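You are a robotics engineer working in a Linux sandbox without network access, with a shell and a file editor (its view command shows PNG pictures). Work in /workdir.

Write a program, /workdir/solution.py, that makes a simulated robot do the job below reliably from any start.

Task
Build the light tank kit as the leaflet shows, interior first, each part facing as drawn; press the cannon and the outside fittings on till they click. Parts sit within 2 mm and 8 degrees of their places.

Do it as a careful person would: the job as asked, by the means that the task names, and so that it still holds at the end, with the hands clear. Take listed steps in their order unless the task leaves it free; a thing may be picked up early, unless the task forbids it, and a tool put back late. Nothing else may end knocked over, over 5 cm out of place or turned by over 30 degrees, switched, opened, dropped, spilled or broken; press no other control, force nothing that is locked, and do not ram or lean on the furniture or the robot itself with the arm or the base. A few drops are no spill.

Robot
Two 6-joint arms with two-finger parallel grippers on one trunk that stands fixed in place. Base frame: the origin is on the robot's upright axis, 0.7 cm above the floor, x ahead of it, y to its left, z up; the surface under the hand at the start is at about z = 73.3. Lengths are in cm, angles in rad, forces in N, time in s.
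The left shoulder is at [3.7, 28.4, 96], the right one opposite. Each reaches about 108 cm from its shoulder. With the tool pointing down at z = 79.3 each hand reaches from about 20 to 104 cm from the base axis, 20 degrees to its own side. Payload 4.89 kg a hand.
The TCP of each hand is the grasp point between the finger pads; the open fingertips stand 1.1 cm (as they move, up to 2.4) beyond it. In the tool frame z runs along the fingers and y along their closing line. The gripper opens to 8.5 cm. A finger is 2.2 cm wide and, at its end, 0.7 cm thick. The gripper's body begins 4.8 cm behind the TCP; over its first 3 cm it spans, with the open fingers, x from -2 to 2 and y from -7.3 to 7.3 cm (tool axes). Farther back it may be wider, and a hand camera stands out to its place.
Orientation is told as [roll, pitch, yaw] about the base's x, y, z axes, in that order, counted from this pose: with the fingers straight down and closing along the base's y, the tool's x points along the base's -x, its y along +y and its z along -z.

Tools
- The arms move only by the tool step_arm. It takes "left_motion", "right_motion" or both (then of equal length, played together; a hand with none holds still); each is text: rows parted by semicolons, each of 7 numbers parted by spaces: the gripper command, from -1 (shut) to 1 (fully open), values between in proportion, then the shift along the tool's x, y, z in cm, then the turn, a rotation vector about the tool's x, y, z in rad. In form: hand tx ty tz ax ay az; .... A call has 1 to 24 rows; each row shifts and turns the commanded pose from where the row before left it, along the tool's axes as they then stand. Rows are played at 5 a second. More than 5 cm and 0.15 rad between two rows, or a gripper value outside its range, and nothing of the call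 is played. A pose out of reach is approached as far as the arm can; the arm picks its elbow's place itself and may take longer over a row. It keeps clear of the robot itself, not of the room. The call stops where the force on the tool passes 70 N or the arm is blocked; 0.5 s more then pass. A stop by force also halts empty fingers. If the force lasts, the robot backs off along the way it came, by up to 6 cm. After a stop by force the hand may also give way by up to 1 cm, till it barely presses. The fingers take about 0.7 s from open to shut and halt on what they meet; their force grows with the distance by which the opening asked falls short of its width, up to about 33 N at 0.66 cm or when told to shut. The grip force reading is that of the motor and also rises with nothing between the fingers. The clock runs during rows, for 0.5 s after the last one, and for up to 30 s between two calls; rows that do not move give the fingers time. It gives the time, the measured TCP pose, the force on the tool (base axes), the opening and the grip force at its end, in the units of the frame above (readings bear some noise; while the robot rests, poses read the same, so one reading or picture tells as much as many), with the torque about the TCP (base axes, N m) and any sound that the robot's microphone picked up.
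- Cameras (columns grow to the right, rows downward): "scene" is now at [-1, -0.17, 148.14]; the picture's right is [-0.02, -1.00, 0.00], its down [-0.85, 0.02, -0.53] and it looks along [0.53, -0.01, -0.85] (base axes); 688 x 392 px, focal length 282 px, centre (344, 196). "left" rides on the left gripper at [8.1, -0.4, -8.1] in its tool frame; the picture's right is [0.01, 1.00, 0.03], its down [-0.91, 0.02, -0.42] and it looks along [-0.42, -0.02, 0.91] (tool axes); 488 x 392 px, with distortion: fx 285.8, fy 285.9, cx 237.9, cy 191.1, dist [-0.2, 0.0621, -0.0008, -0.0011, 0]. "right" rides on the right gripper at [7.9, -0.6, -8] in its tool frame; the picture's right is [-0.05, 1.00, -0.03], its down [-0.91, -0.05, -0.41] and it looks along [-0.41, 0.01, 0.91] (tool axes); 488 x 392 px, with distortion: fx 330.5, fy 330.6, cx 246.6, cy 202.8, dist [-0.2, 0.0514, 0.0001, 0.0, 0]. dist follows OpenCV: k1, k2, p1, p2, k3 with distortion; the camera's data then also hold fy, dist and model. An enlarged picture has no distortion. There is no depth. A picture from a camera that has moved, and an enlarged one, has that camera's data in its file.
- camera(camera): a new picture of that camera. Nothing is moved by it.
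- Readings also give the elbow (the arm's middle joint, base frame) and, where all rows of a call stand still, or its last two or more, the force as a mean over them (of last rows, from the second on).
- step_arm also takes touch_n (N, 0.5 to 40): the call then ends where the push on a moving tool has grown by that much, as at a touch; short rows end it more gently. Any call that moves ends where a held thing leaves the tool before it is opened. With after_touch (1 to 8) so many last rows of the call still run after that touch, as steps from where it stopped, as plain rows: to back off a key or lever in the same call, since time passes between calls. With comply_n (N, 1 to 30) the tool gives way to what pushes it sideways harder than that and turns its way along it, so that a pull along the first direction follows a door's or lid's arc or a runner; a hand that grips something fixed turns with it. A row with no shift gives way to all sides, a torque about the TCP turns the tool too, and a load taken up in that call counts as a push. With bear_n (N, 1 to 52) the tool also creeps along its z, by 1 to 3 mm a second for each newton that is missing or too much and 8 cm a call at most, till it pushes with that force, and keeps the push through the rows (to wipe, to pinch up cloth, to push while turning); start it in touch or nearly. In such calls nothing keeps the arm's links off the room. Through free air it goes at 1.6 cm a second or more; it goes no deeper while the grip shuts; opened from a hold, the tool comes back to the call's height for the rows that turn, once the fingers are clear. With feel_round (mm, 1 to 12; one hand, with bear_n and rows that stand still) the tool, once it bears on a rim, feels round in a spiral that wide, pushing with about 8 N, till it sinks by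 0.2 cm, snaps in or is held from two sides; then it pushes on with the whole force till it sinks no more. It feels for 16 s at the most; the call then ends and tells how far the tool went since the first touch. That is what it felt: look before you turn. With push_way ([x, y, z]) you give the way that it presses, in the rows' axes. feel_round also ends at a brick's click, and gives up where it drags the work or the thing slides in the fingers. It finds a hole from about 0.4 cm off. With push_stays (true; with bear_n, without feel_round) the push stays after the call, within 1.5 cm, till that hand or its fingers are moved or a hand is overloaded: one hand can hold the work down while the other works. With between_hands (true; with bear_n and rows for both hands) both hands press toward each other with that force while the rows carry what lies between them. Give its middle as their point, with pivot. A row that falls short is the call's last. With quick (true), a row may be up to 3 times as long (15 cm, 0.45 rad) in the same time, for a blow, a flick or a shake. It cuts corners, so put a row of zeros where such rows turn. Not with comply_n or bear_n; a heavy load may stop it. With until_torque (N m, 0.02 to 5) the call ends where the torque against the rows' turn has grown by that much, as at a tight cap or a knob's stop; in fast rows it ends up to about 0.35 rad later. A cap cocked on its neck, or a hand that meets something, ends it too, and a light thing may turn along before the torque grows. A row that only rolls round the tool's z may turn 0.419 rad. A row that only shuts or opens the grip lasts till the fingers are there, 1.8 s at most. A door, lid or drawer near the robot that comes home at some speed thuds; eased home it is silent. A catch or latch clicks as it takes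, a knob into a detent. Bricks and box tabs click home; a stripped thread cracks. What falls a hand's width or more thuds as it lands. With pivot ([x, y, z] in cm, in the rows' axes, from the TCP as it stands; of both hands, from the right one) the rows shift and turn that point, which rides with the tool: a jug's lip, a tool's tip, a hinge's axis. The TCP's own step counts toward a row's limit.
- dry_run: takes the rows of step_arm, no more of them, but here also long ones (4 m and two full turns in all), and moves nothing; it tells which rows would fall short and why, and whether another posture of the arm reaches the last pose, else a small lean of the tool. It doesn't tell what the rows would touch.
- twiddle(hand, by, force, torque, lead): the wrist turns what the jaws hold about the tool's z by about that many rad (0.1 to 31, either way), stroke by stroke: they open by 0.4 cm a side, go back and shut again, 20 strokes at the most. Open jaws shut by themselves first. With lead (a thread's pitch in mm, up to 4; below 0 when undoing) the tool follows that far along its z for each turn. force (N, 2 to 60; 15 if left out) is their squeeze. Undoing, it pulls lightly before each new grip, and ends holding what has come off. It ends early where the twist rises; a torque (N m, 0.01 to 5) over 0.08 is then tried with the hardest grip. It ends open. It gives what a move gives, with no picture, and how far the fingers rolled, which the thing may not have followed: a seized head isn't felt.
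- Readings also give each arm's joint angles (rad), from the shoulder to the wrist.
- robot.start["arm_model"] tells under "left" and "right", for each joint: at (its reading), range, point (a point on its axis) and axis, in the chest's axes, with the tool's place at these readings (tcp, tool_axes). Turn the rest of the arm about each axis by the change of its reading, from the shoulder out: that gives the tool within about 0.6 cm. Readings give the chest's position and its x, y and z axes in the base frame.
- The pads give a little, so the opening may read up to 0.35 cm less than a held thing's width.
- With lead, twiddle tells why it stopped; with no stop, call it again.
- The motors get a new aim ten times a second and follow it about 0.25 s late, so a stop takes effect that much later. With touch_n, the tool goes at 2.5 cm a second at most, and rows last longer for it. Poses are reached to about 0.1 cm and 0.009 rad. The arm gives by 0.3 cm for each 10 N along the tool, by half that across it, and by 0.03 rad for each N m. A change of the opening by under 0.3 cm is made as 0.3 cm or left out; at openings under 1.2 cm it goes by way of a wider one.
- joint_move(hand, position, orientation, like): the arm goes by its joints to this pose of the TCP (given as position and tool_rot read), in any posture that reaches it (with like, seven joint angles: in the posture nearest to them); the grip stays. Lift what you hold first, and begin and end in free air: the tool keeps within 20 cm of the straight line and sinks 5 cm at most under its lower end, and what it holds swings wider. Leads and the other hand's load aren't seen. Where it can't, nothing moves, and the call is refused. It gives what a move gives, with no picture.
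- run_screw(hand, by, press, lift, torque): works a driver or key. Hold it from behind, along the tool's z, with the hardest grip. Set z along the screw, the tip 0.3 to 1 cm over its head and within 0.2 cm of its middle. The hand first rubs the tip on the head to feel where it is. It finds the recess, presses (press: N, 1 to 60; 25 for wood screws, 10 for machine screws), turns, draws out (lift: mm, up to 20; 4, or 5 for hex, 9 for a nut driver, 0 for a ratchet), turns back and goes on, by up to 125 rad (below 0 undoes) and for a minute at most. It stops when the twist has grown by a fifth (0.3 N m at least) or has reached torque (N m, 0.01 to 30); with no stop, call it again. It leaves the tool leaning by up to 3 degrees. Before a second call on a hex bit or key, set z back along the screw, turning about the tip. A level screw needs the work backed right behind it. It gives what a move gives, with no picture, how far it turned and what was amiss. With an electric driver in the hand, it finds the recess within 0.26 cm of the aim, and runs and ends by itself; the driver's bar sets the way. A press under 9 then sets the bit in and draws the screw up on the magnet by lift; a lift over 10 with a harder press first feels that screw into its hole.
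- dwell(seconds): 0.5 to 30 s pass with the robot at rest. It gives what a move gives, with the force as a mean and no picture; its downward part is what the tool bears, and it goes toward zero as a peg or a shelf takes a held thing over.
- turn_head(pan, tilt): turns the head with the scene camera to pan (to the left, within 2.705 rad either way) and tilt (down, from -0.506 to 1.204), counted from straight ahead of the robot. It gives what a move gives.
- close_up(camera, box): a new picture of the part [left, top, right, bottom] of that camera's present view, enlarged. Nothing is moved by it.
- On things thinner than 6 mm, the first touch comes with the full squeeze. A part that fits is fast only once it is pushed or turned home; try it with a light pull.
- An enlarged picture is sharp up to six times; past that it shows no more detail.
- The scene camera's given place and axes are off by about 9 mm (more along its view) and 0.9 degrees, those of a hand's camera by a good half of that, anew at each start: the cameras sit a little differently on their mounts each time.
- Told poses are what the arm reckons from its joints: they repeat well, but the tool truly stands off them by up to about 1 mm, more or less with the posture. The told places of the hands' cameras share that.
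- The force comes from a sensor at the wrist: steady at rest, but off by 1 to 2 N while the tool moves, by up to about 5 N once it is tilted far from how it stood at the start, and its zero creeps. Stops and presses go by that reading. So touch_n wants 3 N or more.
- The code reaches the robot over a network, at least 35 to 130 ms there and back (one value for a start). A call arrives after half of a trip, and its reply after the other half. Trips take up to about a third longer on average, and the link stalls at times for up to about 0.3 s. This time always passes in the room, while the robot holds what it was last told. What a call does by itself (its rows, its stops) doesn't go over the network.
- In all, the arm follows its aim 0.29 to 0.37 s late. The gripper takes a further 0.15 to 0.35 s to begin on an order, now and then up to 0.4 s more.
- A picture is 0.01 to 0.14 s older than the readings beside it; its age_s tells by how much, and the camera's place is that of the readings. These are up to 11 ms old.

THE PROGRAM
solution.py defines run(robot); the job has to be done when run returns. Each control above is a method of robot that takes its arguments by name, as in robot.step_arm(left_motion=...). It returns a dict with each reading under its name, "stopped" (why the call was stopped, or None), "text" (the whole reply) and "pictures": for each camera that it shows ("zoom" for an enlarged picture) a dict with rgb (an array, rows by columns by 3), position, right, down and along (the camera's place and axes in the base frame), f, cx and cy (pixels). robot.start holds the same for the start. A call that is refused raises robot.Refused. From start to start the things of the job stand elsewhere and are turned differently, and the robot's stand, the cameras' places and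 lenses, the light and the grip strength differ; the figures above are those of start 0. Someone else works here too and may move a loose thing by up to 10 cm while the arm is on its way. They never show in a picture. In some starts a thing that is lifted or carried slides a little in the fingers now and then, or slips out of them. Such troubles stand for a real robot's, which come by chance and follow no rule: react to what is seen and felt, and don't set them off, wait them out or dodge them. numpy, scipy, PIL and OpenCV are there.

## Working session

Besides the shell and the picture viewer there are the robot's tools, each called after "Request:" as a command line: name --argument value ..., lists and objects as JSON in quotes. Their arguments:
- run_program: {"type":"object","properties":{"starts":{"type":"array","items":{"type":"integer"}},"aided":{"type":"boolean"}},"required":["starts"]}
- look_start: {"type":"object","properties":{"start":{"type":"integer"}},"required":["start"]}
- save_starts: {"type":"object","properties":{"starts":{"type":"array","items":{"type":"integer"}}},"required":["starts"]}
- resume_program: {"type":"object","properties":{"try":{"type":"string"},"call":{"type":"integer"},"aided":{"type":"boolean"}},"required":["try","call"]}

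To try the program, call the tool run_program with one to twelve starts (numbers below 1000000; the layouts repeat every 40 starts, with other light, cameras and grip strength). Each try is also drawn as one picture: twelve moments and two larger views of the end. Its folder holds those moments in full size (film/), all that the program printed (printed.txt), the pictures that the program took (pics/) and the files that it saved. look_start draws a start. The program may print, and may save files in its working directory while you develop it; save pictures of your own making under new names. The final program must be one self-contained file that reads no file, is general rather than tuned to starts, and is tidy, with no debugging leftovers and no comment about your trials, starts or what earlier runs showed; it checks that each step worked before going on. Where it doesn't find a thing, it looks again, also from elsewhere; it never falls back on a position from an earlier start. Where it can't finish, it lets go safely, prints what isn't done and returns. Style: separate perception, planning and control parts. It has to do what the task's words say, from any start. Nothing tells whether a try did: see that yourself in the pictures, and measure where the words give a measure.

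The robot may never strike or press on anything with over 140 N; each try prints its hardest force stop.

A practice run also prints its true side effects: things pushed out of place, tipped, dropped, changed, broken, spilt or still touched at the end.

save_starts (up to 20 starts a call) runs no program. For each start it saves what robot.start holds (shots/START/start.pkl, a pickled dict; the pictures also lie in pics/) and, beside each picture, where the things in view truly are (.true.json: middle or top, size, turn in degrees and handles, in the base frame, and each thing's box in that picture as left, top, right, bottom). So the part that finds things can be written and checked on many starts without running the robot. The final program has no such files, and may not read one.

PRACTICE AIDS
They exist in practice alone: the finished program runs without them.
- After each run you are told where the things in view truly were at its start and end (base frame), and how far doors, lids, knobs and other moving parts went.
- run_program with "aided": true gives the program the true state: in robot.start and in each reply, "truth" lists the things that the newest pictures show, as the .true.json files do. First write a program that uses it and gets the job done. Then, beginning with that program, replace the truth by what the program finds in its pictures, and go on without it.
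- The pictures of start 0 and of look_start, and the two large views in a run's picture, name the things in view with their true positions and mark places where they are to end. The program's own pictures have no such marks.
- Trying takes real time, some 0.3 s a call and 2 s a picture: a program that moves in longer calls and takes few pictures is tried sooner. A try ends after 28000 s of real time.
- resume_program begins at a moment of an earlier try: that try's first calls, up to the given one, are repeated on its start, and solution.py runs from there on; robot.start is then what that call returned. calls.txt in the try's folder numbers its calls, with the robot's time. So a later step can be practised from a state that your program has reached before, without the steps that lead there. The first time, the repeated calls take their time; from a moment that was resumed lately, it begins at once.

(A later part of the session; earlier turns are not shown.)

```bash
cd /workdir/dev; cat src/j_grasping.py
```

```text
# ======================================================================================
# Planning: grasps and carries
# ======================================================================================

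@dataclass(eq=False)
class Grasp:
    hold: np.ndarray    # the tool's pose in the part's frame
    width: float
    cost: float = 0.0


Carry = namedtuple('Carry', 'cost part side grasp opening goal fall seats')
Drag = namedtuple('Drag', 'part side tool way')
RELEASE = 0.4    # how much the fingers open to let go


@lru_cache
def grasp_families(shape, symmetry):
    """Grasps across the shape's outer faces, in lists of one tool rotation each, the best first."""
    spins = [turn(Z * angle) for angle in np.linspace(0, 2 * np.pi, max(symmetry, 4), endpoint=False)]
    spins += [turn(X * side * np.pi / 2) for side in SIDES]
    families = [grasps_on(shape.firm, spin @ DOWN @ turn(Y * pitch * np.pi / 12))
                for spin in spins for pitch in range(24)]
    return [family for family in families if family]


def grasps_on(shape, rotation):
    """Grasps of one tool rotation, rated by the patches of the shape that the two pads touch."""
    local = shape.points @ rotation
    low, high = local.min(0), local.max(0)
    width = high[1] - low[1]
    if width > WIDEST - 1.2:
        return []
    spots = grid(np.arange(low[0] + 0.03, high[0], 0.1), np.arange(low[2] + 0.01, high[2], 0.05))
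    faces = [spots.reshape(-1, 2) @ [X, Z] + Y * y for y in (low[1] + 0.06, high[1] - 0.06)]
    faces = [face[shape.distance(face @ rotation.T, 0.01) < 0] for face in faces]
    if not all(map(len, faces)):
        return []
    grasps = []
    for aside in (0, -0.3, 0.3, -0.6, 0.6, -0.9, 0.9, -1.3, 1.3, -2.0, 2.0, -3.0, 3.0):
        x = min(faces, key=len)[:, 0].mean() + aside
        strips = [face[np.abs(face[:, 0] - x) < 1.1] for face in faces]
        if not all(len(strip) and np.ptp(strip[:, 0]) > 0.25 for strip in strips):
            continue
        for bite in (0.39, 0.55, 0.7, 0.85, 1.05, 1.3, 1.6, 2.0):
            tip = max(strip[:, 2].min() for strip in strips) + bite
            patches = [strip[strip[:, 2] < tip] for strip in strips]
            one, other = (patch.mean(0) for patch in patches)
            if tip < high[2] and np.linalg.norm((one - other)[::2]) < 0.2 * width:
                area, lever = min(map(len, patches)) * 0.1 * 0.05, np.linalg.norm((rotation @ (one + other) / 2)[:2])
                pinch = pose(rotation, rotation @ [x, (low[1] + high[1]) / 2, tip - bite / 2])
                cost = 0.5 / area + 0.25 / bite + 0.6 * lever + 0.3 * abs(aside)
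                grasps.append(Grasp(pinch @ shift(Z * (bite / 2 - fingertip(width))), width, cost))
    return sorted(grasps, key=lambda grasp: grasp.cost)


class CarryPlanner:
    """Finds ways to take one part from where it lies to its seat, or to a better place.

    A side and a grasp are given for a part that is held already. A start of None leaves the
    taking out of the plan. A daring plan may take the part with next to no room for the fingers.
    """

    def __init__(self, part, world, hindrances, side=None, grasp=None, daring=False):
        self.part, self.world, self.hindrances = part, world, hindrances
        self.daring, self.margin = daring, 0.02 if daring else 0.14
        self.sides = [side] if side else list(OUTWARD)
        self.things = [world.table, world.board, *world.things(without=part)]
        self.obstacles = {side: [*world.obstacles(without=part), *hindrances[side]] for side in OUTWARD}
        self.families = [[grasp]] if grasp else grasp_families(part.shape, part.kind.symmetry)
        self.seats, self.rests = world.seatings(part), stable_turns(part.shape)
        self.strain, self.taking, self.stands = map(lru_cache(None), (self._strain, self._taking, self._stands))
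        self.dead_ends = set()

    def _has_room(self, body):
        """Whether the part can stand so, clear of other things and of the board's edge."""
        ground = self.world.ground(body.points + 0.8 * unit(body.points - body.middle))
        return (gap(body.skeleton, self.world.things(without=self.part), 1.0) >= 1.0
                and np.abs(ground - body.bottom).max() < BOARD_THICKNESS / 2
                and not is_overhung(body, self.world.tank, 1.0))

    def _stands(self, face, place):
        """The part on one of its faces at a place, in those headings in which there is room for it."""
        return list(filter(self._has_room, laid_at(self.part.shape, self.rests[face], place)))

    def _strain(self, side, body, grasp):
        return strain(side, body.pose @ grasp.hold, [body, *self.obstacles[side]]) if body else 0.0

    def _taking(self, start, grasp):
        """The cost of getting the fingers round the part, and the opening for that."""
        if not start:
            return 0.0, None
        tool = start.pose @ grasp.hold
        doubt = sum(1.5 * (tool[:3, 1] @ failed[:3, 1]) ** 8 * np.exp(-np.square(tool - failed)[:3, 3].sum())
                    for failed in self.world.misgrips)
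        for spare, cost in ((1.1, 0.0), (0.6, 0.8)) if tip_height(start, grasp) > 0.1 else ():
            room = finger_gap(tool, grasp.width, grasp.width + spare, self.things)
            if room > self.margin and can_approach(tool, grasp.width + spare, self.world.tank, 0.3 + 2 * self.margin):
                return doubt + cost + 3 * (0.35 - room), grasp.width + spare
        return np.inf, None

    def _leaving(self, goal, grasp, pressed):
        """The cost of letting go, and how far the part then has to fall."""
        opening = grasp.width + RELEASE
        for fall in (0.0,) if pressed else (0.0, 0.22, 0.45, 0.56):
            if tip_height(goal, grasp) + fall > 0:
                tool = shift(Z * fall) @ goal.pose @ grasp.hold
                room = finger_gap(tool, grasp.width, opening, self.things)
                if room > (0.12 if pressed else 0.03) and can_approach(tool, opening, self.world.tank, 0.4):
                    return 4 * fall + 2 * (0.35 - room), fall
        return np.inf, None

    def _options(self, start, goals, seats):
        """Ways to carry as (cost without the grasp's, side, grasps, goal), the most promising first."""
        queue = []
        for family, side, goal in itertools.product(self.families, self.sides, goals):
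            tilts = [tilt(body.pose @ family[0].hold) for body in (goal, start) if body]
            if max(tilts) < STEEPEST and not (seats and tilts[0] > 0.55):
                skew = 6 * seats * tilts[0]
                queue.append((family[0].cost + skew + 2 * np.dot(tilts, tilts), len(queue), skew, side, family, goal))
        heapq.heapify(queue)
        while queue:
            bound, number, skew, side, family, goal = heapq.heappop(queue)
            if skew is None:
                yield bound - family[0].cost, side, family, goal
            else:
                strains = self.strain(side, start, family[0])
                strains += self.strain(side, goal, family[0]) if strains < np.inf else 0
                heapq.heappush(queue, (family[0].cost + skew + strains, number, None, side, family, goal))

    def _best(self, start, goals, seats, limit=np.inf):
        """The best carry from a start to one of the goals, if it costs less than the limit."""
        if start and not self.daring and is_overhung(start, self.world.tank, 0.1):
            return None
        carry = None
        for strains, side, family, goal in self._options(start, goals, seats):
            limit -= 0.04 * bool(carry)
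            if strains + family[0].cost >= limit:
                break
            for grasp in itertools.takewhile(lambda grasp: strains + grasp.cost < limit, family):
                taking, opening = self.taking(start, grasp)
                if strains + grasp.cost + taking < limit:
                    leaving, fall = self._leaving(goal, grasp, seats and self.part.kind.clicks)
                    if strains + grasp.cost + taking + leaving < limit:
                        limit = strains + grasp.cost + taking + leaving
                        carry = Carry(limit, self.part, side, grasp, opening, goal, fall, seats)
        return carry

    @cached_property
    def ideal(self):
        return self._best(None, self.seats, True)

    def can_take(self, body):
        return bool(self._best(body, [body], False))

    def to_seat(self, start, allowance=2.5):
        """A carry to the seat that costs at most an allowance more than the ideal one."""
        return self.ideal and self._best(start, self.seats, True, self.ideal.cost + allowance)

    def to_any_place(self):
        places = free_places(self.world, self.part, self.world.tank.middle)
        return self._best(None, [goal for face in range(len(self.rests)) for place in places[:5]
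                                 for goal in self.stands(face, place)], False)

    def _staging(self, start, faces, places, onward):
        """A carry onto one of the faces at one of the places, from where the onward planner finds a way."""
        for face, place in itertools.product(faces, places):
            while carry := self._best(start, [goal for goal in self.stands(face, place)
                                              if (goal, onward) not in self.dead_ends], False):
                if onward(carry.goal):
                    return carry
                self.dead_ends.add((carry.goal, onward))
        return None

    def to_better_place(self, away_from=None):
        """A carry that stands the part where it can be taken to its seat, or a step toward that.

        A part that can't be stood upright at once is first laid on another face, and if that
        can't be done either, it is first turned round as it lies.
        """
        body, faces = self.part.body, range(len(self.rests))
        if not self.ideal or not self.can_take(body):
            return None
        places = free_places(self.world, self.part, body.middle, away_from)
        as_it_lies = max(faces, key=lambda face: self.rests[face][2] @ body.pose[2, :3])

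        def to_upright(start, count=3):
            return self._staging(start, [0], places[:count], self.to_seat)

        def to_other_face(start, count=2):
            return self._staging(start, faces, places[:count], to_upright)

        return (to_upright(body, len(places)) or to_other_face(body, len(places))
                or self._staging(body, [as_it_lies], places[:2], to_other_face))

    def drag(self):
        """A pull by its top that brings a part that can't be taken to where it can, or None."""
        body = self.part.body
        if self.can_take(body):
            return None
        touches = touching_poses(self.part, apply(body.pose, body.shape.centre_of_mass), self.world, self.hindrances)
        rooms = {thing: gap(body.skeleton, [thing], 0.6) - 0.2 for thing in self.things}
        for length, angle in itertools.product((2, 3, 5, 8, 12), np.arange(16) * np.pi / 8):
            way = turn(Z * angle) @ X * length
            steps = [shift(step) for step in beads(0 * way, way, 1.0)]
            if all(gap(apply(step, body.skeleton), [thing], 0.6) > rooms[thing] for step in steps for thing in rooms) \
                    and self.world.table.is_near(body.points + way, np.array([-2, -2, 20])).all() \
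                    and all(self.can_take(body.moved(step)) for step in steps[-2:]):
                for side, tool in touches:
                    if all(finger_gap(step @ tool, 0, 0, self.things) > 0.3
                           and strain(side, step @ tool, self.obstacles[side]) < np.inf for step in steps):
                        return Drag(self.part, side, tool, way)
        return None


def tip_height(body, grasp):
    """How far the fingertips stay over the lowest point of the body that they hold."""
    tips = [(side * 1.1, 0, fingertip(grasp.width)) for side in SIDES]
    return apply(body.pose @ grasp.hold, tips)[:, 2].min() - body.bottom


def laid_at(shape, rest, place):
    """The shape, resting in a given way, at a place and in each of eight headings."""
    foot = np.r_[(rest @ shape.middle)[:2], (shape.points @ rest[2]).min()]
    return [Body(shape, pose(turn(Z * k * np.pi / 4), place) @ pose(rest, -foot)) for k in range(8)]


def free_places(world, part, near, away_from=None, count=10):
    """Roomy places on the board or the table for a part, the handiest first."""
    def off_the_edge(rim):
        return world.board.is_near(spots, np.array([-rim, -rim, 5])) | ~world.board.is_near(spots, rim + 3)

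    table, radius = world.table, part.shape.radius
    spots = grid(*(np.arange(low, high, 1.0) for low, high in zip(table.shape.low[:2], table.shape.high[:2])))
    spots = apply(table.pose, spots.reshape(-1, 2) @ [X, Y])
    spots = spots[table.is_near(spots, np.array([-radius - 3.5, -radius - 3.5, 5])) & off_the_edge(0.55 * radius + 1)]
    if away_from:
        spots = spots[~away_from.is_near(spots, radius + 10)]
    spots[:, 2] = world.ground(spots)
    room = np.min([thing.distance(spots + Z * height, radius + 4)
                   for thing in world.things(without=part) for height in (0.6, 1.5, 4.0)], axis=0)
    handy = (world.tank.middle + [50, 0, world.level]) / 2
    cost = (0.1 * np.linalg.norm(spots - handy, axis=1) + 0.04 * np.linalg.norm(spots - near, axis=1)
            - room - off_the_edge(radius + 1))
    spots, places = spots[np.argsort(cost)][room[np.argsort(cost)] > 0.6 * radius + 1], []
    while len(spots) and len(places) < count:
        tool = pose(DOWN, spots[0] + 3 * Z)
        in_reach = any(strain(side, tool, [world.leaflet, *world.fixtures()]) < np.inf for side in OUTWARD)
        places += [tuple(spots[0])] * in_reach
        spots = spots[np.linalg.norm(spots - spots[0], axis=1) > (6 if in_reach else 2)]
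    return places


def next_move(part, world, hindrances):
    """The next step toward building a part in: a carry of it or of a part in its way, or a drag."""
    others = [other for other in world.parts if other.body and other is not part]
    others.sort(key=lambda other: gap(part.body.points, [other.body], 30))

    def carry(planner):
        return part.faced and planner.to_seat(part.body, 2.5 + part.moves) or planner.to_better_place()

    def move_or_clearing(plan, daring):
        def move_without(count):
            emptier = replace(world, parts=[other for other in world.parts if other not in others[:count]])
            return plan(CarryPlanner(part, emptier, hindrances, daring=daring))

        move = move_without(0)
        if move or not others or not move_without(len(others)):
            return move
        clearings = (CarryPlanner(other, world, hindrances, daring=daring).to_better_place(part.body)
                     for other in reversed(others[:next(filter(move_without, itertools.count(1)))]))
        return next(filter(None, clearings), None)

    return move_or_clearing(carry, False) or move_or_clearing(CarryPlanner.drag, False) or move_or_clearing(carry, True)
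```

```bash
cd /workdir/dev; python t17.py 27 | tail -n 12 | cut -c1-160
```

```text
searchli r c2.0 t4/4 X z0.36 f0.00 o1.1 MOVE 0.1 1.7 0.1s [26, 22, 23, 7, 31]
searchli r c8.4 t25/59 X z0.78 f0.22 o1.1 MOVE 0.3 0.4 0.1s [18, 21, 18, 7, 22]
searchli l c1.5 t0/0 Y z0.53 f0.00 o1.1 0.3 0.0 0.1s [17, 20, 19, 7, 7]
cupola l c2.1 t0/0 Y z0.29 f0.00 o1.1 0.2 1.3 0.1s [21, 19, 16, 7, 11]
hatch l c2.3 t0/0 X z0.35 f0.00 o1.1 0.3 1.6 0.1s [21, 22, 16, 7, 7]
crate r c1.6 t15/15 X z0.66 f0.00 o1.1 MOVE 0.2 1.5 0.1s [24, 22, 24, 7, 27]
crate l c1.3 t0/0 X z0.42 f0.00 o1.1 0.3 0.5 0.1s [21, 21, 18, 7, 13]
crate l c1.4 t0/0 X z0.42 f0.00 o1.1 0.2 0.7 0.1s [29, 22, 17, 7, 7]
drum l c1.0 t1/1 X z1.56 f0.00 o1.1 MOVE 0.2 2.1 0.1s [19, 18, 11, 7, 7]
drum l c4.1 t28/59 X z1.28 f0.00 o1.1 MOVE 0.3 0.5 0.1s [29, 29, 17, 7, 10]
drum l c1.1 t0/0 X z0.37 f0.00 o1.1 0.2 0.2 0.1s [22, 19, 17, 7, 13]
27 45s drum NOPLAN [115. -12.  75.] [-0.8  0.6] [39.848 15.168  4.813]
```

```bash
cd /workdir/dev; cat src/i_motion.py; grep -n "def fakeworld" -A22 lib.py | cut -c1-220
```

```text
# ======================================================================================
# Planning: clearances, routes and viewpoints
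# ======================================================================================

STEEPEST = 1.13    # how far the tool may lean
APPROACH = 4.5     # from how far the fingers come straight at a part
HIGHEST = 110.0    # a height of the TCP at which the wrist stays under the lamp
# How the tool leans and stands aside so as to touch with the flat of its fingertips or with their edge.
TOUCHES = ((0, 0), (0, 0.45), (0, -0.45), (0.3, 1.1), (-0.3, -1.1), (0.6, 1.1), (-0.6, -1.1), (0.9, 1.1), (-0.9, -1.1))


def tilt(tool):
    return np.arccos(np.clip(-tool[2, 2], -1, 1))


def finger_gap(tool, width, opening, obstacles, limit=0.35):
    """How clear of the obstacles the fingers keep while they move between two openings."""
    fingers = Body(gripper_shape(round(opening, 2)), tool)
    near = [body for body in obstacles if body.is_near(fingers.middle, fingers.shape.radius)]
    corners = np.vstack([body.points for body in near] + [np.zeros((0, 3))])
    return min(gap(apply(tool, gripper_points(round(width, 2), round(opening, 2))), near, limit),
               gap(corners, [fingers], limit))


def is_overhung(body, tank, margin):
    """Whether something that juts out from the tank is in the way of a body that goes up or comes down."""
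    return gap(apply(tank.pose, tank.shape.underneath), [body], margin) < margin


def can_approach(tool, opening, tank, margin):
    """Whether the fingers keep clear of the tank on their way down to a pose."""
    if not tank.is_near(tool[:3, 3], np.array([20, 20, np.inf])):
        return True
    tools = [approach(tool, height) for height in (0, 1.5, 3, APPROACH)]
    return not any(is_overhung(Body(gripper_shape(round(opening, 2)), each), tank, margin)
                   or finger_gap(each, opening, opening, [tank]) < 0 for each in tools)


def limb_balls(stance):
    chains = [(beads(a, b, 2.0), radius) for a, b, radius in stance.limbs]
    return np.vstack([chain for chain, _ in chains]), np.concatenate([[r] * len(chain) for chain, r in chains])


def arm_gap(stance, obstacles, limit):
    centres, radii = limb_balls(stance)
    return gap(centres, obstacles, limit, radii)


def strain(side, tool, obstacles):
    """How awkward it is for an arm to work at a tool pose; infinite where it can't."""
    if tilt(tool) > STEEPEST:
        return np.inf
    stance, lifted = posture(side, tool), posture(side, shift(Z * np.clip(92 - tool[2, 3], 0, 8)) @ tool)
    if not stance or not lifted or abs(stance.roll) > 2.85:
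        return np.inf
    room = min(arm_gap(stance, obstacles, 3.0), arm_gap(lifted, obstacles, 3.0))
    if room < 1.0:
        return np.inf
    return (2 * tilt(tool) ** 2 + 0.05 * abs(stance.roll) + 0.2 * (1 + stance.stretch)
            + 5 * max(stance.stretch - 0.85, -0.8 - stance.stretch, 0) + 0.3 * (3.0 - room))


def glide(side, start, goal, stride, swing=0.13):
    """Poses on the straight way to a goal, the hand rolling round the way that the wrist can."""
    def split(tool):
        lean = turn_between(-Z, tool[:3, 2])
        yaw, stance = heading((turn(-lean) @ tool[:3, :3] @ DOWN)[:, 0]), posture(side, tool, strict=False)
        wound = stance.azimuth + stance.roll
        return np.r_[tool[:3, 3], lean, wound + wrap(yaw - wound)]

    first, last = split(start), split(goal)
    way = last - first
    count = max(np.linalg.norm(way[:3]) / stride, (np.linalg.norm(way[3:6]) + abs(way[6])) / swing)
    return [pose(turn(step[3:6]) @ turn(Z * step[6]) @ DOWN, step[:3])
            for step in np.linspace(first, last, int(count) + 2)[1:]]


def glide_through(side, poses, stride):
    return [tool for start, goal in zip(poses, poses[1:]) for tool in glide(side, start, goal, stride)]


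def approach(tool, height):
    """The pose some way above a grasp, from which the fingers come down beside the part."""
    return shift(height * unit(Z - tool[2, 1] * tool[:3, 1])) @ tool


def hover_offset(shape, seat, tank_shape):
    """Where a part waits over its seat, clear of its neighbours, as a shift in the hull's frame."""
    offsets = [X * ahead + Z * height for height in (1.1, 2.2) for ahead in (0, 0.3, -0.3)]
    return max(offsets, key=lambda offset: tank_shape.distance(apply(seat, shape.skeleton) + offset, 0.25).min())


def headroom(side, tool, outline, world):
    """How far a hand stands over the height at which it safely passes the loose parts and, near it, the tank."""
    centres, radii = limb_balls(posture(side, tool, strict=False))
    centres, radii = np.vstack([centres, apply(tool, outline)]), np.r_[radii, np.zeros(len(outline))]
    loose_top = max([world.level + 2.5] + [body.top for body in world.loose()])
    near_tank = world.tank.is_near(centres, radii[:, None] + [3.5, 3.5, np.inf])
    return (centres[:, 2] - radii - np.maximum(loose_top, near_tank * world.tank.top)).min() - 1.5


def route(side, start, goal, outline, world, other_arm, loaded=False):
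    """Tool poses up over the kit, across and down to a goal, or None. A load is carried low and slowly.

    The outline holds points of the fingers and their load, in the tool's frame.
    """
    obstacles = [world.leaflet, *world.fixtures(), *other_arm]
    stride = 2.0 if loaded else 3.5

    def room(tool):
        stance = posture(side, tool)
        return min(arm_gap(stance, obstacles, 2.5), gap(apply(tool, outline), obstacles, 2.5)) if stance else -np.inf

    first, last = (shift(-Z * min(headroom(side, tool, outline, world), 0)) @ tool for tool in (start, goal))
    hubs = [last[:3, 3], first[:3, 3]] + [(x, OUTWARD[side] * y, z) for z in (95, 106)
                                          for y in (15, 0, 30) for x in (38, 50, 30, 62)]
    detours = [[]] + [[pose(first[:3, :3], hub), pose(last[:3, :3], hub)] for hub in hubs] \
        + [[pose(DOWN, hub)] for hub in hubs]
    ample = max(min(room(first), room(last)) - 0.3, 0.5)
    ceilings = [min(start[2, 3], goal[2, 3])] * loaded + [np.inf]
    for wanted, ceiling, detour in itertools.product((ample, 0.5), ceilings, detours):
        across = np.array([first, *glide_through(side, [first, *detour, last], stride)])
        heights = [max(tool[2, 3] - headroom(side, tool, outline, world), min(tool[2, 3], ceiling)) for tool in across]
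        across[:, 2, 3] = maximum_filter1d(heights, 3)
        if all(room(tool) >= wanted for tool in across[1:-1]):
            return glide_through(side, [start, first, *across[1:-1], last, goal], 1.05 * stride)
    return None


def tool_turns(leans):
    """Tool rotations all round the compass, with the fingers leaning toward the camera's side."""
    return [turn(Z * yaw) @ DOWN @ turn(Y * lean) for lean in leans for yaw in np.arange(12) * np.pi / 6]


def aimed(rotation, target, aside, distance):
    """The tool pose from which its camera sees the target clear of the fingers."""
    return pose(rotation, target - rotation @ (CAMERA_PLACE + distance * unit([-0.3, aside, 1])))


def viewing_strain(side, tool, target, world, hindrances):
    """The strain of a pose for a look at a body, raised by what it can't see of it."""
    things = [thing for thing in world.things() if thing is not target]
    cost = strain(side, tool, [*world.obstacles(), *hindrances[side]])
    if cost == np.inf or tool[2, 3] > HIGHEST or finger_gap(tool, WIDEST, WIDEST, world.obstacles(), 1.5) < 1.5:
        return np.inf
    points = target.skeleton[::max(len(target.skeleton) // 30, 1)]
    return cost + 6 * np.any([thing.hides(apply(tool, CAMERA_PLACE), points) for thing in things], axis=0).mean()


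def stereo_viewpoints(target, world, hindrances, tools, looks):
    """An arm and two poses for looks at a body from two sides, unlike some earlier looks; or None."""
    def cost(side, pair):
        eye = np.mean([apply(tool, CAMERA_PLACE) for tool in pair], axis=0)
        return (max(viewing_strain(side, tool, target, world, hindrances) for tool in pair)
                + sum(3 * np.exp(-np.square((eye - look) / 12).sum()) for look in looks))

    for distance, asides in itertools.product((24, 33), ((-0.33, 0.33), (-0.5, 0), (0, 0.5))):
        options = [(side, [aimed(rotation, target.middle, aside, distance) for aside in asides])
                   for side in OUTWARD for rotation in tool_turns((0, -0.35, 0.4, -0.65, 0.8))]
        costs = np.array([cost(*option) for option in options])
        for index in np.argsort(costs)[:np.isfinite(costs).sum()]:
            side, pair = options[index]
            pair.sort(key=lambda tool: np.linalg.norm((tool - tools[side])[:3, 3]))
            if all(route(side, start, goal, gripper_points(WIDEST), world, hindrances[side])
                   for start, goal in zip([tools[side], *pair], pair)):
                return side, pair
    return None


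def calibration_viewpoints(side, world, hindrances):
    """Poses for looks at the hull from near and far, which differ in their turn as much as they can."""
    chosen = []
    for aside, distance in ((-0.25, 24), (0.3, 37), (0.25, 24), (-0.3, 37), (0, 22), (0.3, 29), (-0.3, 29)):
        tools = [aimed(rotation, world.tank.middle, aside, distance) for rotation in tool_turns((0, -0.35, 0.5))]
        tools.sort(key=lambda tool: -min((np.linalg.norm((tool - other)[:3, :3] * [1, 1, 3]) for other in chosen),
                                         default=0))
        chosen += itertools.islice((tool for tool in tools
                                    if viewing_strain(side, tool, world.tank, world, hindrances) < 2.2
                                    and gap(apply(tool, gripper_points(WIDEST)), [world.leaflet], 4) >= 4), 1)
    return sorted(chosen, key=lambda tool: posture(side, tool).roll)


def feeling_pose(side, world, hindrances, opening):
    """A pose in which the fingertips touch a bare stretch of a fender, or None."""
    size = world.parts[0].size
    tools = [world.tank.pose @ pose(turn(Z * way * np.pi / 2) @ DOWN, np.multiply((-3.0, fender * 5.8, 4.4), size))
             @ shift(-Z * fingertip(opening)) for fender in SIDES for way in SIDES]
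    strains = [strain(side, tool, [*world.obstacles(), *hindrances[side]]) for tool in tools]
    return tools[np.argmin(strains)] if min(strains) < np.inf else None


def touching_poses(part, point, world, hindrances):
    """Arms and poses with which the shut fingers rest on a part's top, over a point; the best first."""
    body, things, options = part.body, [world.table, world.board, *world.things(without=part)], []
    for yaw, (lean, aside) in itertools.product(np.arange(12) * np.pi / 6, TOUCHES):
        rotation = turn(Z * (heading(body.pose[:3, 0]) + yaw)) @ DOWN @ turn(Y * lean)
        tool = pose(rotation, np.r_[point[:2], body.top]) @ shift((aside, 0, -fingertip(0)))
        for _ in range(3):
            tool = shift(-Z * max(finger_gap(tool, 0, 0, [body], 2.0) - 0.15, 0)) @ tool
        if finger_gap(tool, 0, 0, things) > 0.3 and can_approach(tool, 0, world.tank, 0.4):
            options += [(strain(side, tool, [*world.obstacles(), *hindrances[side]]) + abs(aside) + np.cos(yaw) ** 2,
                         side, tool) for side in OUTWARD]
    return [(side, tool) for cost, side, tool in sorted(options, key=lambda option: option[0]) if cost < np.inf]


def work_area(world, spacing):
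    """Points all over that part of the table on which the kit is laid out."""
    low, high = world.table.shape.low[:2], np.minimum(world.table.shape.high, world.board.shape.high + 18)[:2]
    spots = grid(*(np.arange(a + spacing / 2, b, spacing) for a, b in zip(low, high)))
    return apply(world.board.pose, spots.reshape(-1, 2) @ [X, Y])


def search_spots(world):
    """Where the hands look for a part that the head doesn't see, from the tank outward."""
    spots = [spot for spot in work_area(world, 15.0) if not world.leaflet.is_near(spot + 5 * Z, -3)]
    return sorted(spots, key=lambda spot: np.linalg.norm(spot - world.tank.middle))


def resting_pose(side, world, away_from):
    """Where an arm waits while the other one works at a place and at the tank."""
    places = ((30, 40), (28, 33), (28, 26), (60, 46), (60, 36), (32, 20))
    return max((pose(DOWN, (x, OUTWARD[side] * y, HIGHEST - 2)) for x, y in places), key=lambda tool: min(
        arm_gap(posture(side, tool), world.obstacles(), 4), np.linalg.norm((tool[:3, 3] - away_from)[:2]) / 4))


def unhiding_pose(side, world, eye):
    """Where an arm hides the least of the work place from the head."""
    points = work_area(world, 5.0)

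    def cost(tool):
        hidden = np.any([body.hides(eye, points) for body in arm_bodies(side, tool, WIDEST)], axis=0)
        return hidden.sum() + strain(side, tool, world.obstacles())

    return min((pose(DOWN, (x, OUTWARD[side] * y, HIGHEST)) for x in range(35, 75, 5) for y in (18, 26, 34)), key=cost)


31:def fakeworld(st):
32-    d=pickle.load(open('/workdir/dev/worlds.pkl','rb'))[st]; s=SCALES[st]; T=truth(st); rng=np.random.default_rng(st)
33-    bx=lambda q: Body(Shape([block('rust',*zip(q[0],q[1]))]),q[2])
34-    W=World(bx(d['t']),bx(d['b']),Body(Shape(leaflet_solids()),d['l']),Body(Shape(hull_solids()).scaled(s),d['h']),parts=kit_parts(s))
35-    for p in W.parts:
36-        t=T.get(TN[p.kind.name])
37-        if t:
38-            R=turn(Z*np.radians(t['yaw']))@(resting_turns(p.shape,1)[1] if t['tilt']>60 else np.eye(3)); c=np.array(t['centre'])
39-            b=laid_at(p.shape,R,c)[0]; p.body=b.moved(shift(Z*(W.ground(b.points).max()-c[2])))
40-        else:
41-            while True:
42-                c=apply(W.board.pose,rng.uniform(W.board.shape.low-[2,12,0],W.board.shape.high+[6,0,0])); c[2]=W.level
43-                b=laid_at(p.shape,turn(Z*rng.uniform(0,7))@resting_turns(p.shape,1)[p.kind.name=='drum'],c)[0]
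44-                if gap(apply(b.pose,b.shape.skeleton),W.things(),2)>1: break
45-            p.body=b.moved(shift(Z*(W.ground(b.points).max()-c[2])))
46-    return W
47-def rec(name):
48-    d=sorted(glob.glob(f'/workdir/runs/{name}'))[-1]; R=pickle.load(open(d+'/rec.pkl','rb'))
49-    f=[x for x in sorted(glob.glob(d+'/pics/*.png'),key=lambda x:int(os.path.basename(x).split('_')[0])) if not os.path.basename(x).startswith('000')]
50-    assert len(f)==len(R),(len(f),len(R))
51-    for p,x in zip(R,f): p['file']=x; p['T']={t['name']:t for t in (p['truth'] or [])}
52-    return {p['n']:p for p in R}
53-def recview(p):
```

Request:
run_program --starts '[28,29,31,32,34,38]' --aided true

```text
start 28: the program ran to its end; ended at 3588 s after 1564 calls; force stops 0; side effects: none; picture: runs/027_start28/film.png
truly, at the start (base frame, cm): tank lower hull middle [60.5, 4.6, 77.2], turned -85.0 degrees; model gearbox middle [66.1, 33.7, 76.4], turned -115.0 degrees; model seat middle [50.8, 1.9, 76.6], turned -120.0 degrees; shell bin middle [52.6, -38.1, 75.7], turned -10.0 degrees; model engine middle [58.8, -17.5, 76.5], turned -95.0 degrees; model radiator middle [66.4, 38.8, 76.5], turned 165.0 degrees; model fuel cell middle [60.0, -10.6, 76.4], turned 162.0 degrees; tank nose deck middle [63.3, -27.4, 75.9], turned 11.0 degrees; tank turret deck middle [70.1, -42.3, 75.1], turned -160.0 degrees; tank grille deck middle [57.0, 26.0, 75.6], turned 95.0 degrees; tank exhaust deck middle [56.2, 33.9, 76.0], turned 96.0 degrees; tank turret middle [52.5, -19.6, 76.4], turned 113.0 degrees; model cannon middle [47.2, 26.1, 75.6], turned -45.0 degrees; tank cupola middle [68.0, 22.8, 75.5], turned 24.0 degrees; model searchlight middle [73.9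, -29.1, 75.4], turned 159.0 degrees; round tank hatch middle [55.3, 44.7, 74.5], turned 20.0 degrees
truly, at the end (base frame, cm): tank lower hull middle [60.5, 4.6, 77.2], turned -85.0 degrees; model gearbox middle [61.3, -3.7, 78.0], turned 95.0 degrees; model seat middle [61.0, -0.5, 78.1], turned -84.0 degrees; model engine middle [60.2, 8.4, 78.0], turned -85.0 degrees; model radiator middle [59.8, 12.0, 78.0], turned 95.0 degrees; model fuel cell middle [59.7, 13.9, 78.0], turned 95.0 degrees; tank nose deck middle [61.2, -3.3, 80.3], turned -84.0 degrees; tank turret deck middle [60.7, 2.5, 80.3], turned -85.0 degrees; tank grille deck middle [60.2, 8.0, 80.0], turned -85.0 degrees; tank exhaust deck middle [59.7, 13.2, 80.3], turned -85.0 degrees; tank turret middle [60.8, 1.5, 82.5], turned -86.0 degrees; model cannon middle [61.2, -5.1, 82.3], turned -86.0 degrees; tank cupola middle [61.5, 3.6, 84.3], turned 4.0 degrees; model searchlight middle [59.1, 1.2, 84.5], turned -85.0 degrees; round tank hatch middle [64.1, -3.5, 81.5], turned -136.0 degrees; model locker middle [55.0, 2.0, 79.9], turned -85.0 degrees

start 29: the program ran to its end; ended at 2601 s after 1173 calls; force stops 0; side effects: none; picture: runs/027_start29/film.png
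truly, at the start (base frame, cm): tank lower hull middle [48.3, -9.4, 77.9], turned -79.0 degrees; model gearbox middle [56.6, 21.9, 77.0], turned 92.0 degrees; model seat middle [33.2, 14.8, 77.2], turned -140.0 degrees; shell bin middle [42.1, -55.4, 76.3], turned 117.0 degrees; model engine middle [56.4, -38.9, 77.1], turned 151.0 degrees; model radiator middle [56.6, 28.2, 77.1], turned -167.0 degrees; model fuel cell middle [36.7, -3.9, 77.0], turned -148.0 degrees; tank nose deck middle [37.0, -24.9, 76.5], turned 164.0 degrees; tank turret deck middle [39.7, -43.2, 76.5], turned 131.0 degrees; tank grille deck middle [47.9, 24.5, 76.2], turned 83.0 degrees; tank exhaust deck middle [47.9, 15.4, 76.6], turned -85.0 degrees; tank turret middle [45.2, -30.2, 77.0], turned -81.0 degrees; model cannon middle [37.3, 14.0, 76.2], turned 102.0 degrees; tank cupola middle [39.7, 23.1, 76.1], turned 96.0 degrees; model searchlight middle [51.6, -49.5, 75.1], turned -52.0 degrees; round tank hatch middle [55.7, 7.2, 76.0], turned 1.0 degrees
truly, at the end (base frame, cm): tank lower hull middle [48.3, -9.4, 77.9], turned -79.0 degrees; model gearbox middle [49.9, -17.8, 78.7], turned 99.0 degrees; model radiator middle [46.8, -1.8, 78.7], turned 102.0 degrees; tank nose deck middle [49.8, -17.4, 81.0], turned -79.0 degrees; tank turret deck middle [48.6, -11.5, 81.0], turned -79.0 degrees; tank grille deck middle [47.5, -5.9, 80.7], turned -79.0 degrees; tank exhaust deck middle [46.5, -0.5, 81.1], turned -79.0 degrees; tank turret middle [48.9, -12.5, 83.3], turned -79.0 degrees; model cannon middle [50.1, -19.3, 83.2], turned -80.0 degrees; tank cupola middle [49.4, -10.2, 85.2], turned 56.0 degrees; model searchlight middle [47.2, -13.1, 85.5], turned -80.0 degrees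; round tank hatch middle [52.8, -17.4, 82.3], turned -27.0 degrees; model locker middle [54.5, -10.4, 80.6], turned -79.0 degrees; model fuel drum middle [40.8, -2.2, 81.1], turned 101.0 degrees; model locker middle [42.9, -12.6, 80.6], turned 101.0 degrees; model fuel drum middle [52.4, 0.0, 81.1], turned 101.0 degrees

start 31: the program ran to its end; ended at 1489 s after 596 calls; force stops 0; side effects: none; picture: runs/027_start31/film.png
truly, at the start (base frame, cm): tank lower hull middle [80.5, -3.2, 78.0], turned -83.0 degrees; model gearbox middle [89.1, 24.0, 77.1], turned -113.0 degrees; model seat middle [62.6, 29.9, 77.3], turned 142.0 degrees; shell bin middle [80.3, -27.8, 77.2], turned 54.0 degrees; model engine middle [87.5, -40.9, 77.2], turned -169.0 degrees; model radiator middle [86.4, 31.6, 77.2], turned 38.0 degrees; model fuel cell middle [68.9, 2.2, 77.1], turned -10.0 degrees; tank nose deck middle [77.7, -34.5, 76.6], turned 80.0 degrees; tank turret deck middle [84.3, -50.6, 75.7], turned 39.0 degrees; tank grille deck middle [78.3, 26.9, 76.3], turned 89.0 degrees; tank exhaust deck middle [78.1, 18.7, 76.7], turned 90.0 degrees; tank turret middle [63.3, -30.0, 77.1], turned 126.0 degrees; model cannon middle [69.2, 17.3, 76.3], turned -101.0 degrees; tank cupola middle [63.6, 19.9, 76.2], turned -162.0 degrees; model searchlight middle [68.8, -48.1, 75.6], turned -130.0 degrees; round tank hatch middle [91.6, 28.0, 76.0], turned -42.0 degrees
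truly, at the end (base frame, cm): tank lower hull middle [80.5, -3.2, 78.0], turned -83.0 degrees; model gearbox middle [81.5, -12.0, 78.8], turned -83.0 degrees; model seat middle [81.2, -8.7, 79.0], turned -83.0 degrees; model engine middle [80.0, 1.0, 78.9], turned -83.0 degrees; model radiator middle [79.6, 4.8, 78.9], turned -83.0 degrees; model fuel cell middle [79.4, 6.8, 78.8], turned -82.0 degrees; tank nose deck middle [81.6, -11.6, 81.3], turned -83.0 degrees; tank turret deck middle [80.8, -5.4, 81.3], turned -83.0 degrees; tank grille deck middle [78.6, 23.8, 76.3], turned 69.0 degrees; tank exhaust deck middle [79.5, 6.1, 81.3], turned -84.0 degrees; tank turret middle [63.3, -30.0, 77.1], turned 126.0 degrees; model cannon middle [69.2, 17.3, 76.3], turned -101.0 degrees; tank cupola middle [63.6, 19.9, 76.2], turned -162.0 degrees; model searchlight middle [68.8, -48.1, 75.6], turned -130.0 degrees; round tank hatch middle [91.6, 28.0, 76.0], turned -42.0 degrees; model locker middle [88.1, 19.6, 76.2], turned 162.0 degrees
Stopped: row 1 steps farther than a row can; nothing moved. Parts not built in: grille deck, turret,

start 32: the program ran to its end; ended at 2895 s after 1104 calls; force stops 0; side effects: none; picture: runs/027_start32/film.png
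truly, at the start (base frame, cm): tank lower hull middle [49.5, -6.9, 78.1], turned -110.0 degrees; model gearbox middle [62.2, 20.4, 77.3], turned 17.0 degrees; model seat middle [34.4, -13.7, 77.4], turned 126.0 degrees; shell bin middle [43.2, -53.5, 76.5], turned -103.0 degrees; model engine middle [57.7, -25.9, 77.3], turned 127.0 degrees; model radiator middle [60.5, 25.1, 77.3], turned 102.0 degrees; model fuel cell middle [28.9, -29.1, 76.9], turned -68.0 degrees; tank nose deck middle [32.7, -47.3, 76.4], turned -113.0 degrees; tank turret deck middle [50.9, 24.8, 76.8], turned 71.0 degrees; tank grille deck middle [47.3, -28.1, 76.4], turned -98.0 degrees; tank exhaust deck middle [51.8, 16.2, 76.8], turned -91.0 degrees; tank turret middle [56.1, -44.7, 77.2], turned -161.0 degrees; model cannon middle [43.2, 13.2, 76.4], turned 94.0 degrees; tank cupola middle [44.6, 33.2, 76.0], turned -119.0 degrees; model searchlight middle [59.6, 10.1, 76.2], turned -16.0 degrees; round tank hatch middle [49.0, -37.3, 76.2], turned 42.0 degrees
truly, at the end (base frame, cm): tank lower hull middle [49.5, -6.9, 78.1], turned -110.0 degrees; model gearbox middle [46.5, -15.2, 79.0], turned 70.0 degrees; model radiator middle [52.3, 0.5, 79.0], turned -111.0 degrees; tank nose deck middle [46.7, -14.8, 81.3], turned -110.0 degrees; tank turret deck middle [48.7, -9.0, 81.3], turned -110.0 degrees; tank grille deck middle [50.9, -3.5, 81.9], turned -110.0 degrees; tank exhaust deck middle [52.8, 1.8, 81.4], turned -110.0 degrees; tank turret middle [56.1, -44.7, 77.2], turned -161.0 degrees; model cannon middle [43.2, 13.2, 76.4], turned 94.0 degrees; tank cupola middle [44.6, 33.2, 76.0], turned -119.0 degrees; model searchlight middle [59.6, 10.1, 76.2], turned -16.0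 degrees; round tank hatch middle [49.0, -37.3, 76.2], turned 42.0 degrees; model locker middle [59.7, 15.0, 76.3], turned 87.0 degrees; model fuel drum middle [36.3, 3.2, 76.4], turned -78.0 degrees; model locker middle [37.2, -32.9, 76.3], turned -58.0 degrees; model fuel drum middle [62.8, -35.3, 75.6], turned -107.0 degrees
Error     if _N[0] > _LIM[0]: raise RuntimeError('dev picture limit')
                        ^^^^^^^^^^^^^^^^^^^^^^^^^^^^^^^^^^^^^^^
RuntimeError: dev picture limit

start 34: the program ran to its end; ended at 3260 s after 1502 calls; force stops 0; side effects: none; picture: runs/027_start34/film.png
truly, at the start (base frame, cm): tank lower hull middle [46.0, -4.5, 76.7], turned -108.0 degrees; model gearbox middle [55.3, 23.9, 75.8], turned -110.0 degrees; model seat middle [27.5, -8.9, 76.0], turned 111.0 degrees; shell bin middle [51.3, -49.8, 75.0], turned 3.0 degrees; model engine middle [53.2, -41.8, 75.9], turned 130.0 degrees; model radiator middle [55.6, 27.8, 75.9], turned -91.0 degrees; model fuel cell middle [26.6, -39.6, 75.8], turned -169.0 degrees; tank nose deck middle [37.3, -40.6, 75.3], turned 79.0 degrees; tank turret deck middle [39.4, -28.9, 75.3], turned -178.0 degrees; tank grille deck middle [45.6, 16.3, 75.0], turned 87.0 degrees; tank exhaust deck middle [31.5, -30.3, 75.4], turned 3.0 degrees; tank turret middle [47.1, 25.7, 75.8], turned -1.0 degrees; model cannon middle [36.8, 13.8, 75.0], turned 88.0 degrees; tank cupola middle [32.6, 19.1, 74.9], turned -106.0 degrees; model searchlight middle [34.2, -47.7, 74.2], turned -87.0 degrees; round tank hatch middle [57.4, 18.2, 74.7], turned -69.0 degrees
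truly, at the end (base frame, cm): tank lower hull middle [47.2, -4.3, 76.7], turned -109.0 degrees; model gearbox middle [44.3, -12.7, 77.5], turned 71.0 degrees; model radiator middle [49.9, 3.3, 77.6], turned 70.0 degrees; tank nose deck middle [44.4, -12.3, 79.9], turned -109.0 degrees; tank turret deck middle [46.5, -6.4, 79.9], turned -109.0 degrees; tank grille deck middle [48.4, -0.8, 79.6], turned -110.0 degrees; tank exhaust deck middle [50.3, 4.6, 80.0], turned -109.0 degrees; tank turret middle [46.2, -7.4, 82.3], turned -110.0 degrees; model cannon middle [43.7, -14.1, 82.2], turned -110.0 degrees; tank cupola middle [47.8, -5.6, 84.3], turned -155.0 degrees; model searchlight middle [44.4, -7.0, 84.6], turned -109.0 degrees; round tank hatch middle [47.1, -13.8, 81.3], turned -132.0 degrees; model locker middle [40.6, -4.3, 79.5], turned 71.0 degrees; model fuel drum middle [44.3, 6.1, 80.0], turned -110.0 degrees; model locker middle [52.2, -8.4, 79.5], turned -109.0 degrees; model fuel drum middle [55.9, 2.0, 80.0], turned -109.0 degrees

start 38: the program ran to its end; ended at 1706 s after 659 calls; force stops 0; side effects: none; picture: runs/027_start38/film.png
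truly, at the start (base frame, cm): tank lower hull middle [70.2, 3.9, 76.7], turned -89.0 degrees; model gearbox middle [77.6, 30.8, 75.8], turned 79.0 degrees; model seat middle [52.0, 24.7, 76.0], turned 148.0 degrees; shell bin middle [62.0, -45.8, 75.1], turned -40.0 degrees; model engine middle [60.1, -37.6, 75.7], turned 39.0 degrees; model radiator middle [53.8, 4.5, 75.9], turned 103.0 degrees; model fuel cell middle [74.5, 36.7, 75.8], turned -41.0 degrees; tank nose deck middle [67.0, 24.7, 75.3], turned -88.0 degrees; tank turret deck middle [69.2, -19.9, 75.3], turned 94.0 degrees; tank grille deck middle [68.2, -30.2, 75.0], turned -126.0 degrees; tank exhaust deck middle [59.8, -22.2, 75.4], turned 3.0 degrees; tank turret middle [69.2, 32.2, 75.8], turned -5.0 degrees; model cannon middle [58.7, 20.1, 75.0], turned 101.0 degrees; tank cupola middle [59.1, 7.4, 74.9], turned -135.0 degrees; model searchlight middle [79.6, -41.1, 74.3], turned 46.0 degrees; round tank hatch middle [53.3, 19.8, 74.7], turned -171.0 degrees
truly, at the end (base frame, cm): tank lower hull middle [70.2, 3.9, 76.7], turned -89.0 degrees; model gearbox middle [70.3, -4.8, 77.5], turned 91.0 degrees; model seat middle [70.3, -1.5, 77.6], turned -90.0 degrees; shell bin middle [70.2, 2.7, 77.6], turned -87.0 degrees; model engine middle [70.1, 8.1, 77.5], turned -89.0 degrees; model radiator middle [70.0, 11.8, 77.5], turned 91.0 degrees; model fuel cell middle [70.0, 13.9, 77.5], turned -89.0 degrees; tank nose deck middle [70.3, -4.4, 79.9], turned -89.0 degrees; tank turret deck middle [69.2, -20.0, 75.3], turned 94.0 degrees; tank grille deck middle [68.2, -30.2, 75.0], turned -126.0 degrees; tank exhaust deck middle [59.8, -22.2, 75.4], turned 3.0 degrees; tank turret middle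 [69.2, 32.2, 75.8], turned -5.0 degrees; model cannon middle [58.7, 20.1, 75.0], turned 101.0 degrees; tank cupola middle [59.1, 7.4, 74.9], turned -135.0 degrees; round tank hatch middle [53.3, 19.8, 74.7], turned -171.0 degrees; model locker middle [76.9, 25.7, 74.9], turned -105.0 degrees
Error     if _N[0] > _LIM[0]: raise RuntimeError('dev picture limit')
                        ^^^^^^^^^^^^^^^^^^^^^^^^^^^^^^^^^^^^^^^
RuntimeError: dev picture limit
```

```bash
cd /workdir/dev; tail -n 14 ../runs/027_start31/trace.txt | cut -c1-230; echo; cat ../runs/027_start38/printed.txt | tail -n 30 | cut -c1-150 | uniq -c; tail -n 30 ../runs/027_start38/trace.txt | cut -c1-200
```

```text
[1669 p230]   tank 0.53 [ 0.01 -0.01 -0.01] [-0.  -0.  -0.1]deg
[1674 p230]       left  stopped in row 12 (left hand): changed by as much as was asked; the comma  [79.6   6.08 82.9 ] [0.3, -0.6, -0.5] 5.56
[1674 p230]   let go at [-0.03  0.03 -0.01] [ 0.5  0.2 -0.2]deg 5.56
[1678 p231]   seated 0.66 [ 0.02 -0.    0.  ] [-0.  -0.  -0.2]deg* | 0.53 [ 0.02  0.28 -0.02] [ 6.4 -0.  -0.6]deg
[1678 p231] BUILT exhaust deck
[1688 p233]  REVIEW  [] engine 0.48; nose dec 0.74; turret d 0.77; exhaust  0.75;
[1699 p235]  seen2 grille deck 0.79 [78.3 26.8 76.3] t0 | unseen []
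[1702 p235] CARRY grille deck left c4.4 t0/0 X z1.50 w5.48 f0.45 o1.1 SEAT
[1707 p236]   pre 0.73 [-0.01  0.02  0.  ] [-0.1  0.   0. ]deg
[1710 p236]   held 5.49 [ 0.04 -0.   -0.04] [0. 0. 0.]deg
[1713 p236]       left push stopped in row 8 (left hand): the held thing left the tool; the commanded pose is now the measu  [78.64 21.55 83.47] [0.2, 0.9, -0.4] 0.0
[1717 p236]   let go at [-26.6    1.99  -0.12] [ -0.   -0.3 173.2]deg 0.0
[1718 p236] SETBACK it has slipped from the fingers
[1718 p236] END

      1 Error     if _N[0] > _LIM[0]: raise RuntimeError('dev picture limit')
      1                         ^^^^^^^^^^^^^^^^^^^^^^^^^^^^^^^^^^^^^^^
      1 RuntimeError: dev picture limit
      1 
[1879 p250]  seen1 turret deck 0.84; turret 0.78; grille deck 0.77; exhaust deck 0.74; crate 0.71; hatch 0.80; crate 0.69; cupola 0.66; cannon 0.50; drum 0.58; drum 0.56; searchlight 0.52; seat 0.20 [
[1897 p252]  seen2  | unseen ['seat']
[1902 p254]  seen4  | unseen ['seat']
[1916 p254]  STRAY seat 0.06 (array([104.6, -54. ,  74.2]), array([ 0.18,  0.95, -0.27]))
[1950 p261]  seen1 turret deck 0.84; turret 0.78; grille deck 0.77; exhaust deck 0.73; crate 0.71; hatch 0.80; crate 0.68; cupola 0.66; cannon 0.51; drum 0.58; drum 0.56; searchlight 0.52 | unseen ['s
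[1976 p268]  seen1 turret deck 0.84; turret 0.77; grille deck 0.76; exhaust deck 0.73; hatch 0.81; crate 0.70; crate 0.68; cupola 0.63; cannon 0.53; drum 0.58; drum 0.57; searchlight 0.52 | unseen ['s
[1993 p270]  seen2 cupola 0.67 [59.3  7.5 74.8] t0 | unseen ['seat']
[2000 p270]  STRAY seat 0.21 (array([78.1, 15. , 79.5]), array([-0.57, -0.07,  0.82]))
[2016 p272]  seen2  | unseen ['seat']
[2026 p272]  STRAY seat 0.22 (array([70. , -0.2, 80.1]), array([-1.  , -0.06,  0.01]))
[2026 p272] Traceback (most recent call last):
  File "solution.py", line 2688, in run
    try: _run(_Robot(robot))
         ~~~~^^^^^^^^^^^^^^^
  File "solution.py", line 2611, in run
    builder.build()
    ~~~~~~~~~~~~~^^
  File "solution.py", line 2242, in build
    self.work_on(part)
    ~~~~~~~~~~~~^^^^^^
  File "solution.py", line 2260, in work_on
    self.find(part)
    ~~~~~~~~~^^^^^^
  File "solution.py", line 2476, in find
    if not any(is_round(spot, False) for spot in search_spots(self.world)):
           ~~~^^^^^^^^^^^^^^^^^^^^^^^^^^^^^^^^^^^^^^^^^^^^^^^^^^^^^^^^^^^^
  File "solution.py", line 2476, in <genexpr>
    if not any(is_round(spot, False) for spot in search_spots(self.world)):
 
[2026 p272] END
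```

```bash
cd /workdir/dev; grep -n "REVIEW" ../runs/027_start38/trace.txt | cut -c1-200; grep -h "REVIEW" ../runs/027_start*/trace.txt | grep -v "\[\]" | cut -c1-250; tail -n 6 ../runs/027_start31/calls.txt | cut -c1-330; grep -n "def dislodged" -B2 -A26 src/g_finding.py; grep -n "def sits" -A16 src/g_finding.py; grep -n "def sight_seated" -A16 src/g_finding.py
```

```text
23:[ 380 p47]  REVIEW  [] 
31:[ 451 p54]  REVIEW  [] 
38:[ 504 p59]  REVIEW  [] 
50:[ 547 p65]  REVIEW  [] gearbox 0.35;
72:[ 681 p85]  REVIEW  [] gearbox 0.30; seat 0.36;
84:[ 728 p91]  REVIEW  [] gearbox 0.33; seat 0.30; shell bi 0.43;
98:[ 951 p111]  REVIEW  [] gearbox 0.39; seat 0.25; shell bi 0.35;
110:[ 990 p117]  REVIEW  [] gearbox 0.31; seat 0.24; shell bi 0.40; engine 0.48;
145:[1171 p145]  REVIEW  [] gearbox 0.32; seat 0.25; shell bi 0.40; engine 0.46; radiator 0.42; fuel cel 0.55;
154:[1261 p152]  REVIEW  [] gearbox 0.31; seat 0.27; shell bi 0.42; engine 0.50; radiator 0.44; fuel cel 0.57;
161:[1302 p157]  REVIEW  [] gearbox 0.32; seat 0.28; shell bi 0.43; engine 0.49; radiator 0.47; fuel cel 0.53;
173:[1357 p163]  REVIEW LOOSE ['seat'] seat 0.14; shell bi 0.42; engine 0.50; radiator 0.49; fuel cel 0.53; nose dec 0.67;
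[1357 p163]  REVIEW LOOSE ['seat'] seat 0.14; shell bi 0.42; engine 0.50; radiator 0.49; fuel cel 0.53; nose dec 0.67;
590 1477.4 s step_arm
591 1479.3 s step_arm
592 1481.8 s step_arm
593 1485.2 s step_arm
594 1486.9 s step_arm
595 1488.6 s step_arm
319-
320-
321:def dislodged(views, world):
322-    """The parts that only rest on their pegs, and that the views should show at their seats but don't."""
323-    def is_amiss(body):
324-        shown, whole = (sum(EdgeMatch(body, view, 0.06, others).plain.sum() for view in views)
325-                        for others in (world.things(), ()))
326-        body = fit(body, views, world.things(), (0.15,), STANDING)
327-        dislodged.seen.append((body.shape, shown, whole, sighting(body, views, world.things()).likeness))  # DEV
328-        return shown > 0.4 * whole + 20 and sighting(body, views, world.things()).likeness < 0.17
329-
330-    dislodged.seen = []  # DEV
331-    return [part for part in world.parts if part.built_in and not part.kind.clicks and is_amiss(world.seated(part))]
332-
333-
334-def sits(body, part, world):
335-    """Whether a body is within 2 mm and 8 degrees of a part's seat, in any turn that looks the same."""
336-    offs = [inverse(seated.pose) @ body.pose for seated in world.seatings(part)] if body else []
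337-    return any(np.linalg.norm(off[:3, 3] * [1, 1, 0.7]) < 0.2 and np.linalg.norm(turn_vector(off)) < np.radians(8)
338-               for off in offs)
339-
340-
334:def sits(body, part, world):
335-    """Whether a body is within 2 mm and 8 degrees of a part's seat, in any turn that looks the same."""
336-    offs = [inverse(seated.pose) @ body.pose for seated in world.seatings(part)] if body else []
337-    return any(np.linalg.norm(off[:3, 3] * [1, 1, 0.7]) < 0.2 and np.linalg.norm(turn_vector(off)) < np.radians(8)
338-               for off in offs)
339-
340-
311:def sight_seated(view, part, world):
312-    """A part at or near its seat as one view shows it, or None; the tank's pose is brought up to date."""
313-    world.tank = fit(world.tank, [view], [world.seated(part)], (0.4, 0.2, 0.08), LEVEL)
314-    seated, askew = (sighting(fit(world.seated(part), [view], [world.tank], reaches, slack, 4), [view], [world.tank])
315-                     for reaches, slack in (((0.15, 0.08, 0.05), STANDING), ((0.6, 0.4, 0.2, 0.1, 0.05), FREE)))
316-    likeness, body = preferring(seated, askew)
317-    sight_seated.seen = seated, askew  # DEV
318-    return body if likeness > 0.2 else None
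319-
320-
321-def dislodged(views, world):
322-    """The parts that only rest on their pegs, and that the views should show at their seats but don't."""
323-    def is_amiss(body):
324-        shown, whole = (sum(EdgeMatch(body, view, 0.06, others).plain.sum() for view in views)
325-                        for others in (world.things(), ()))
326-        body = fit(body, views, world.things(), (0.15,), STANDING)
327-        dislodged.seen.append((body.shape, shown, whole, sighting(body, views, world.things()).likeness))  # DEV
```

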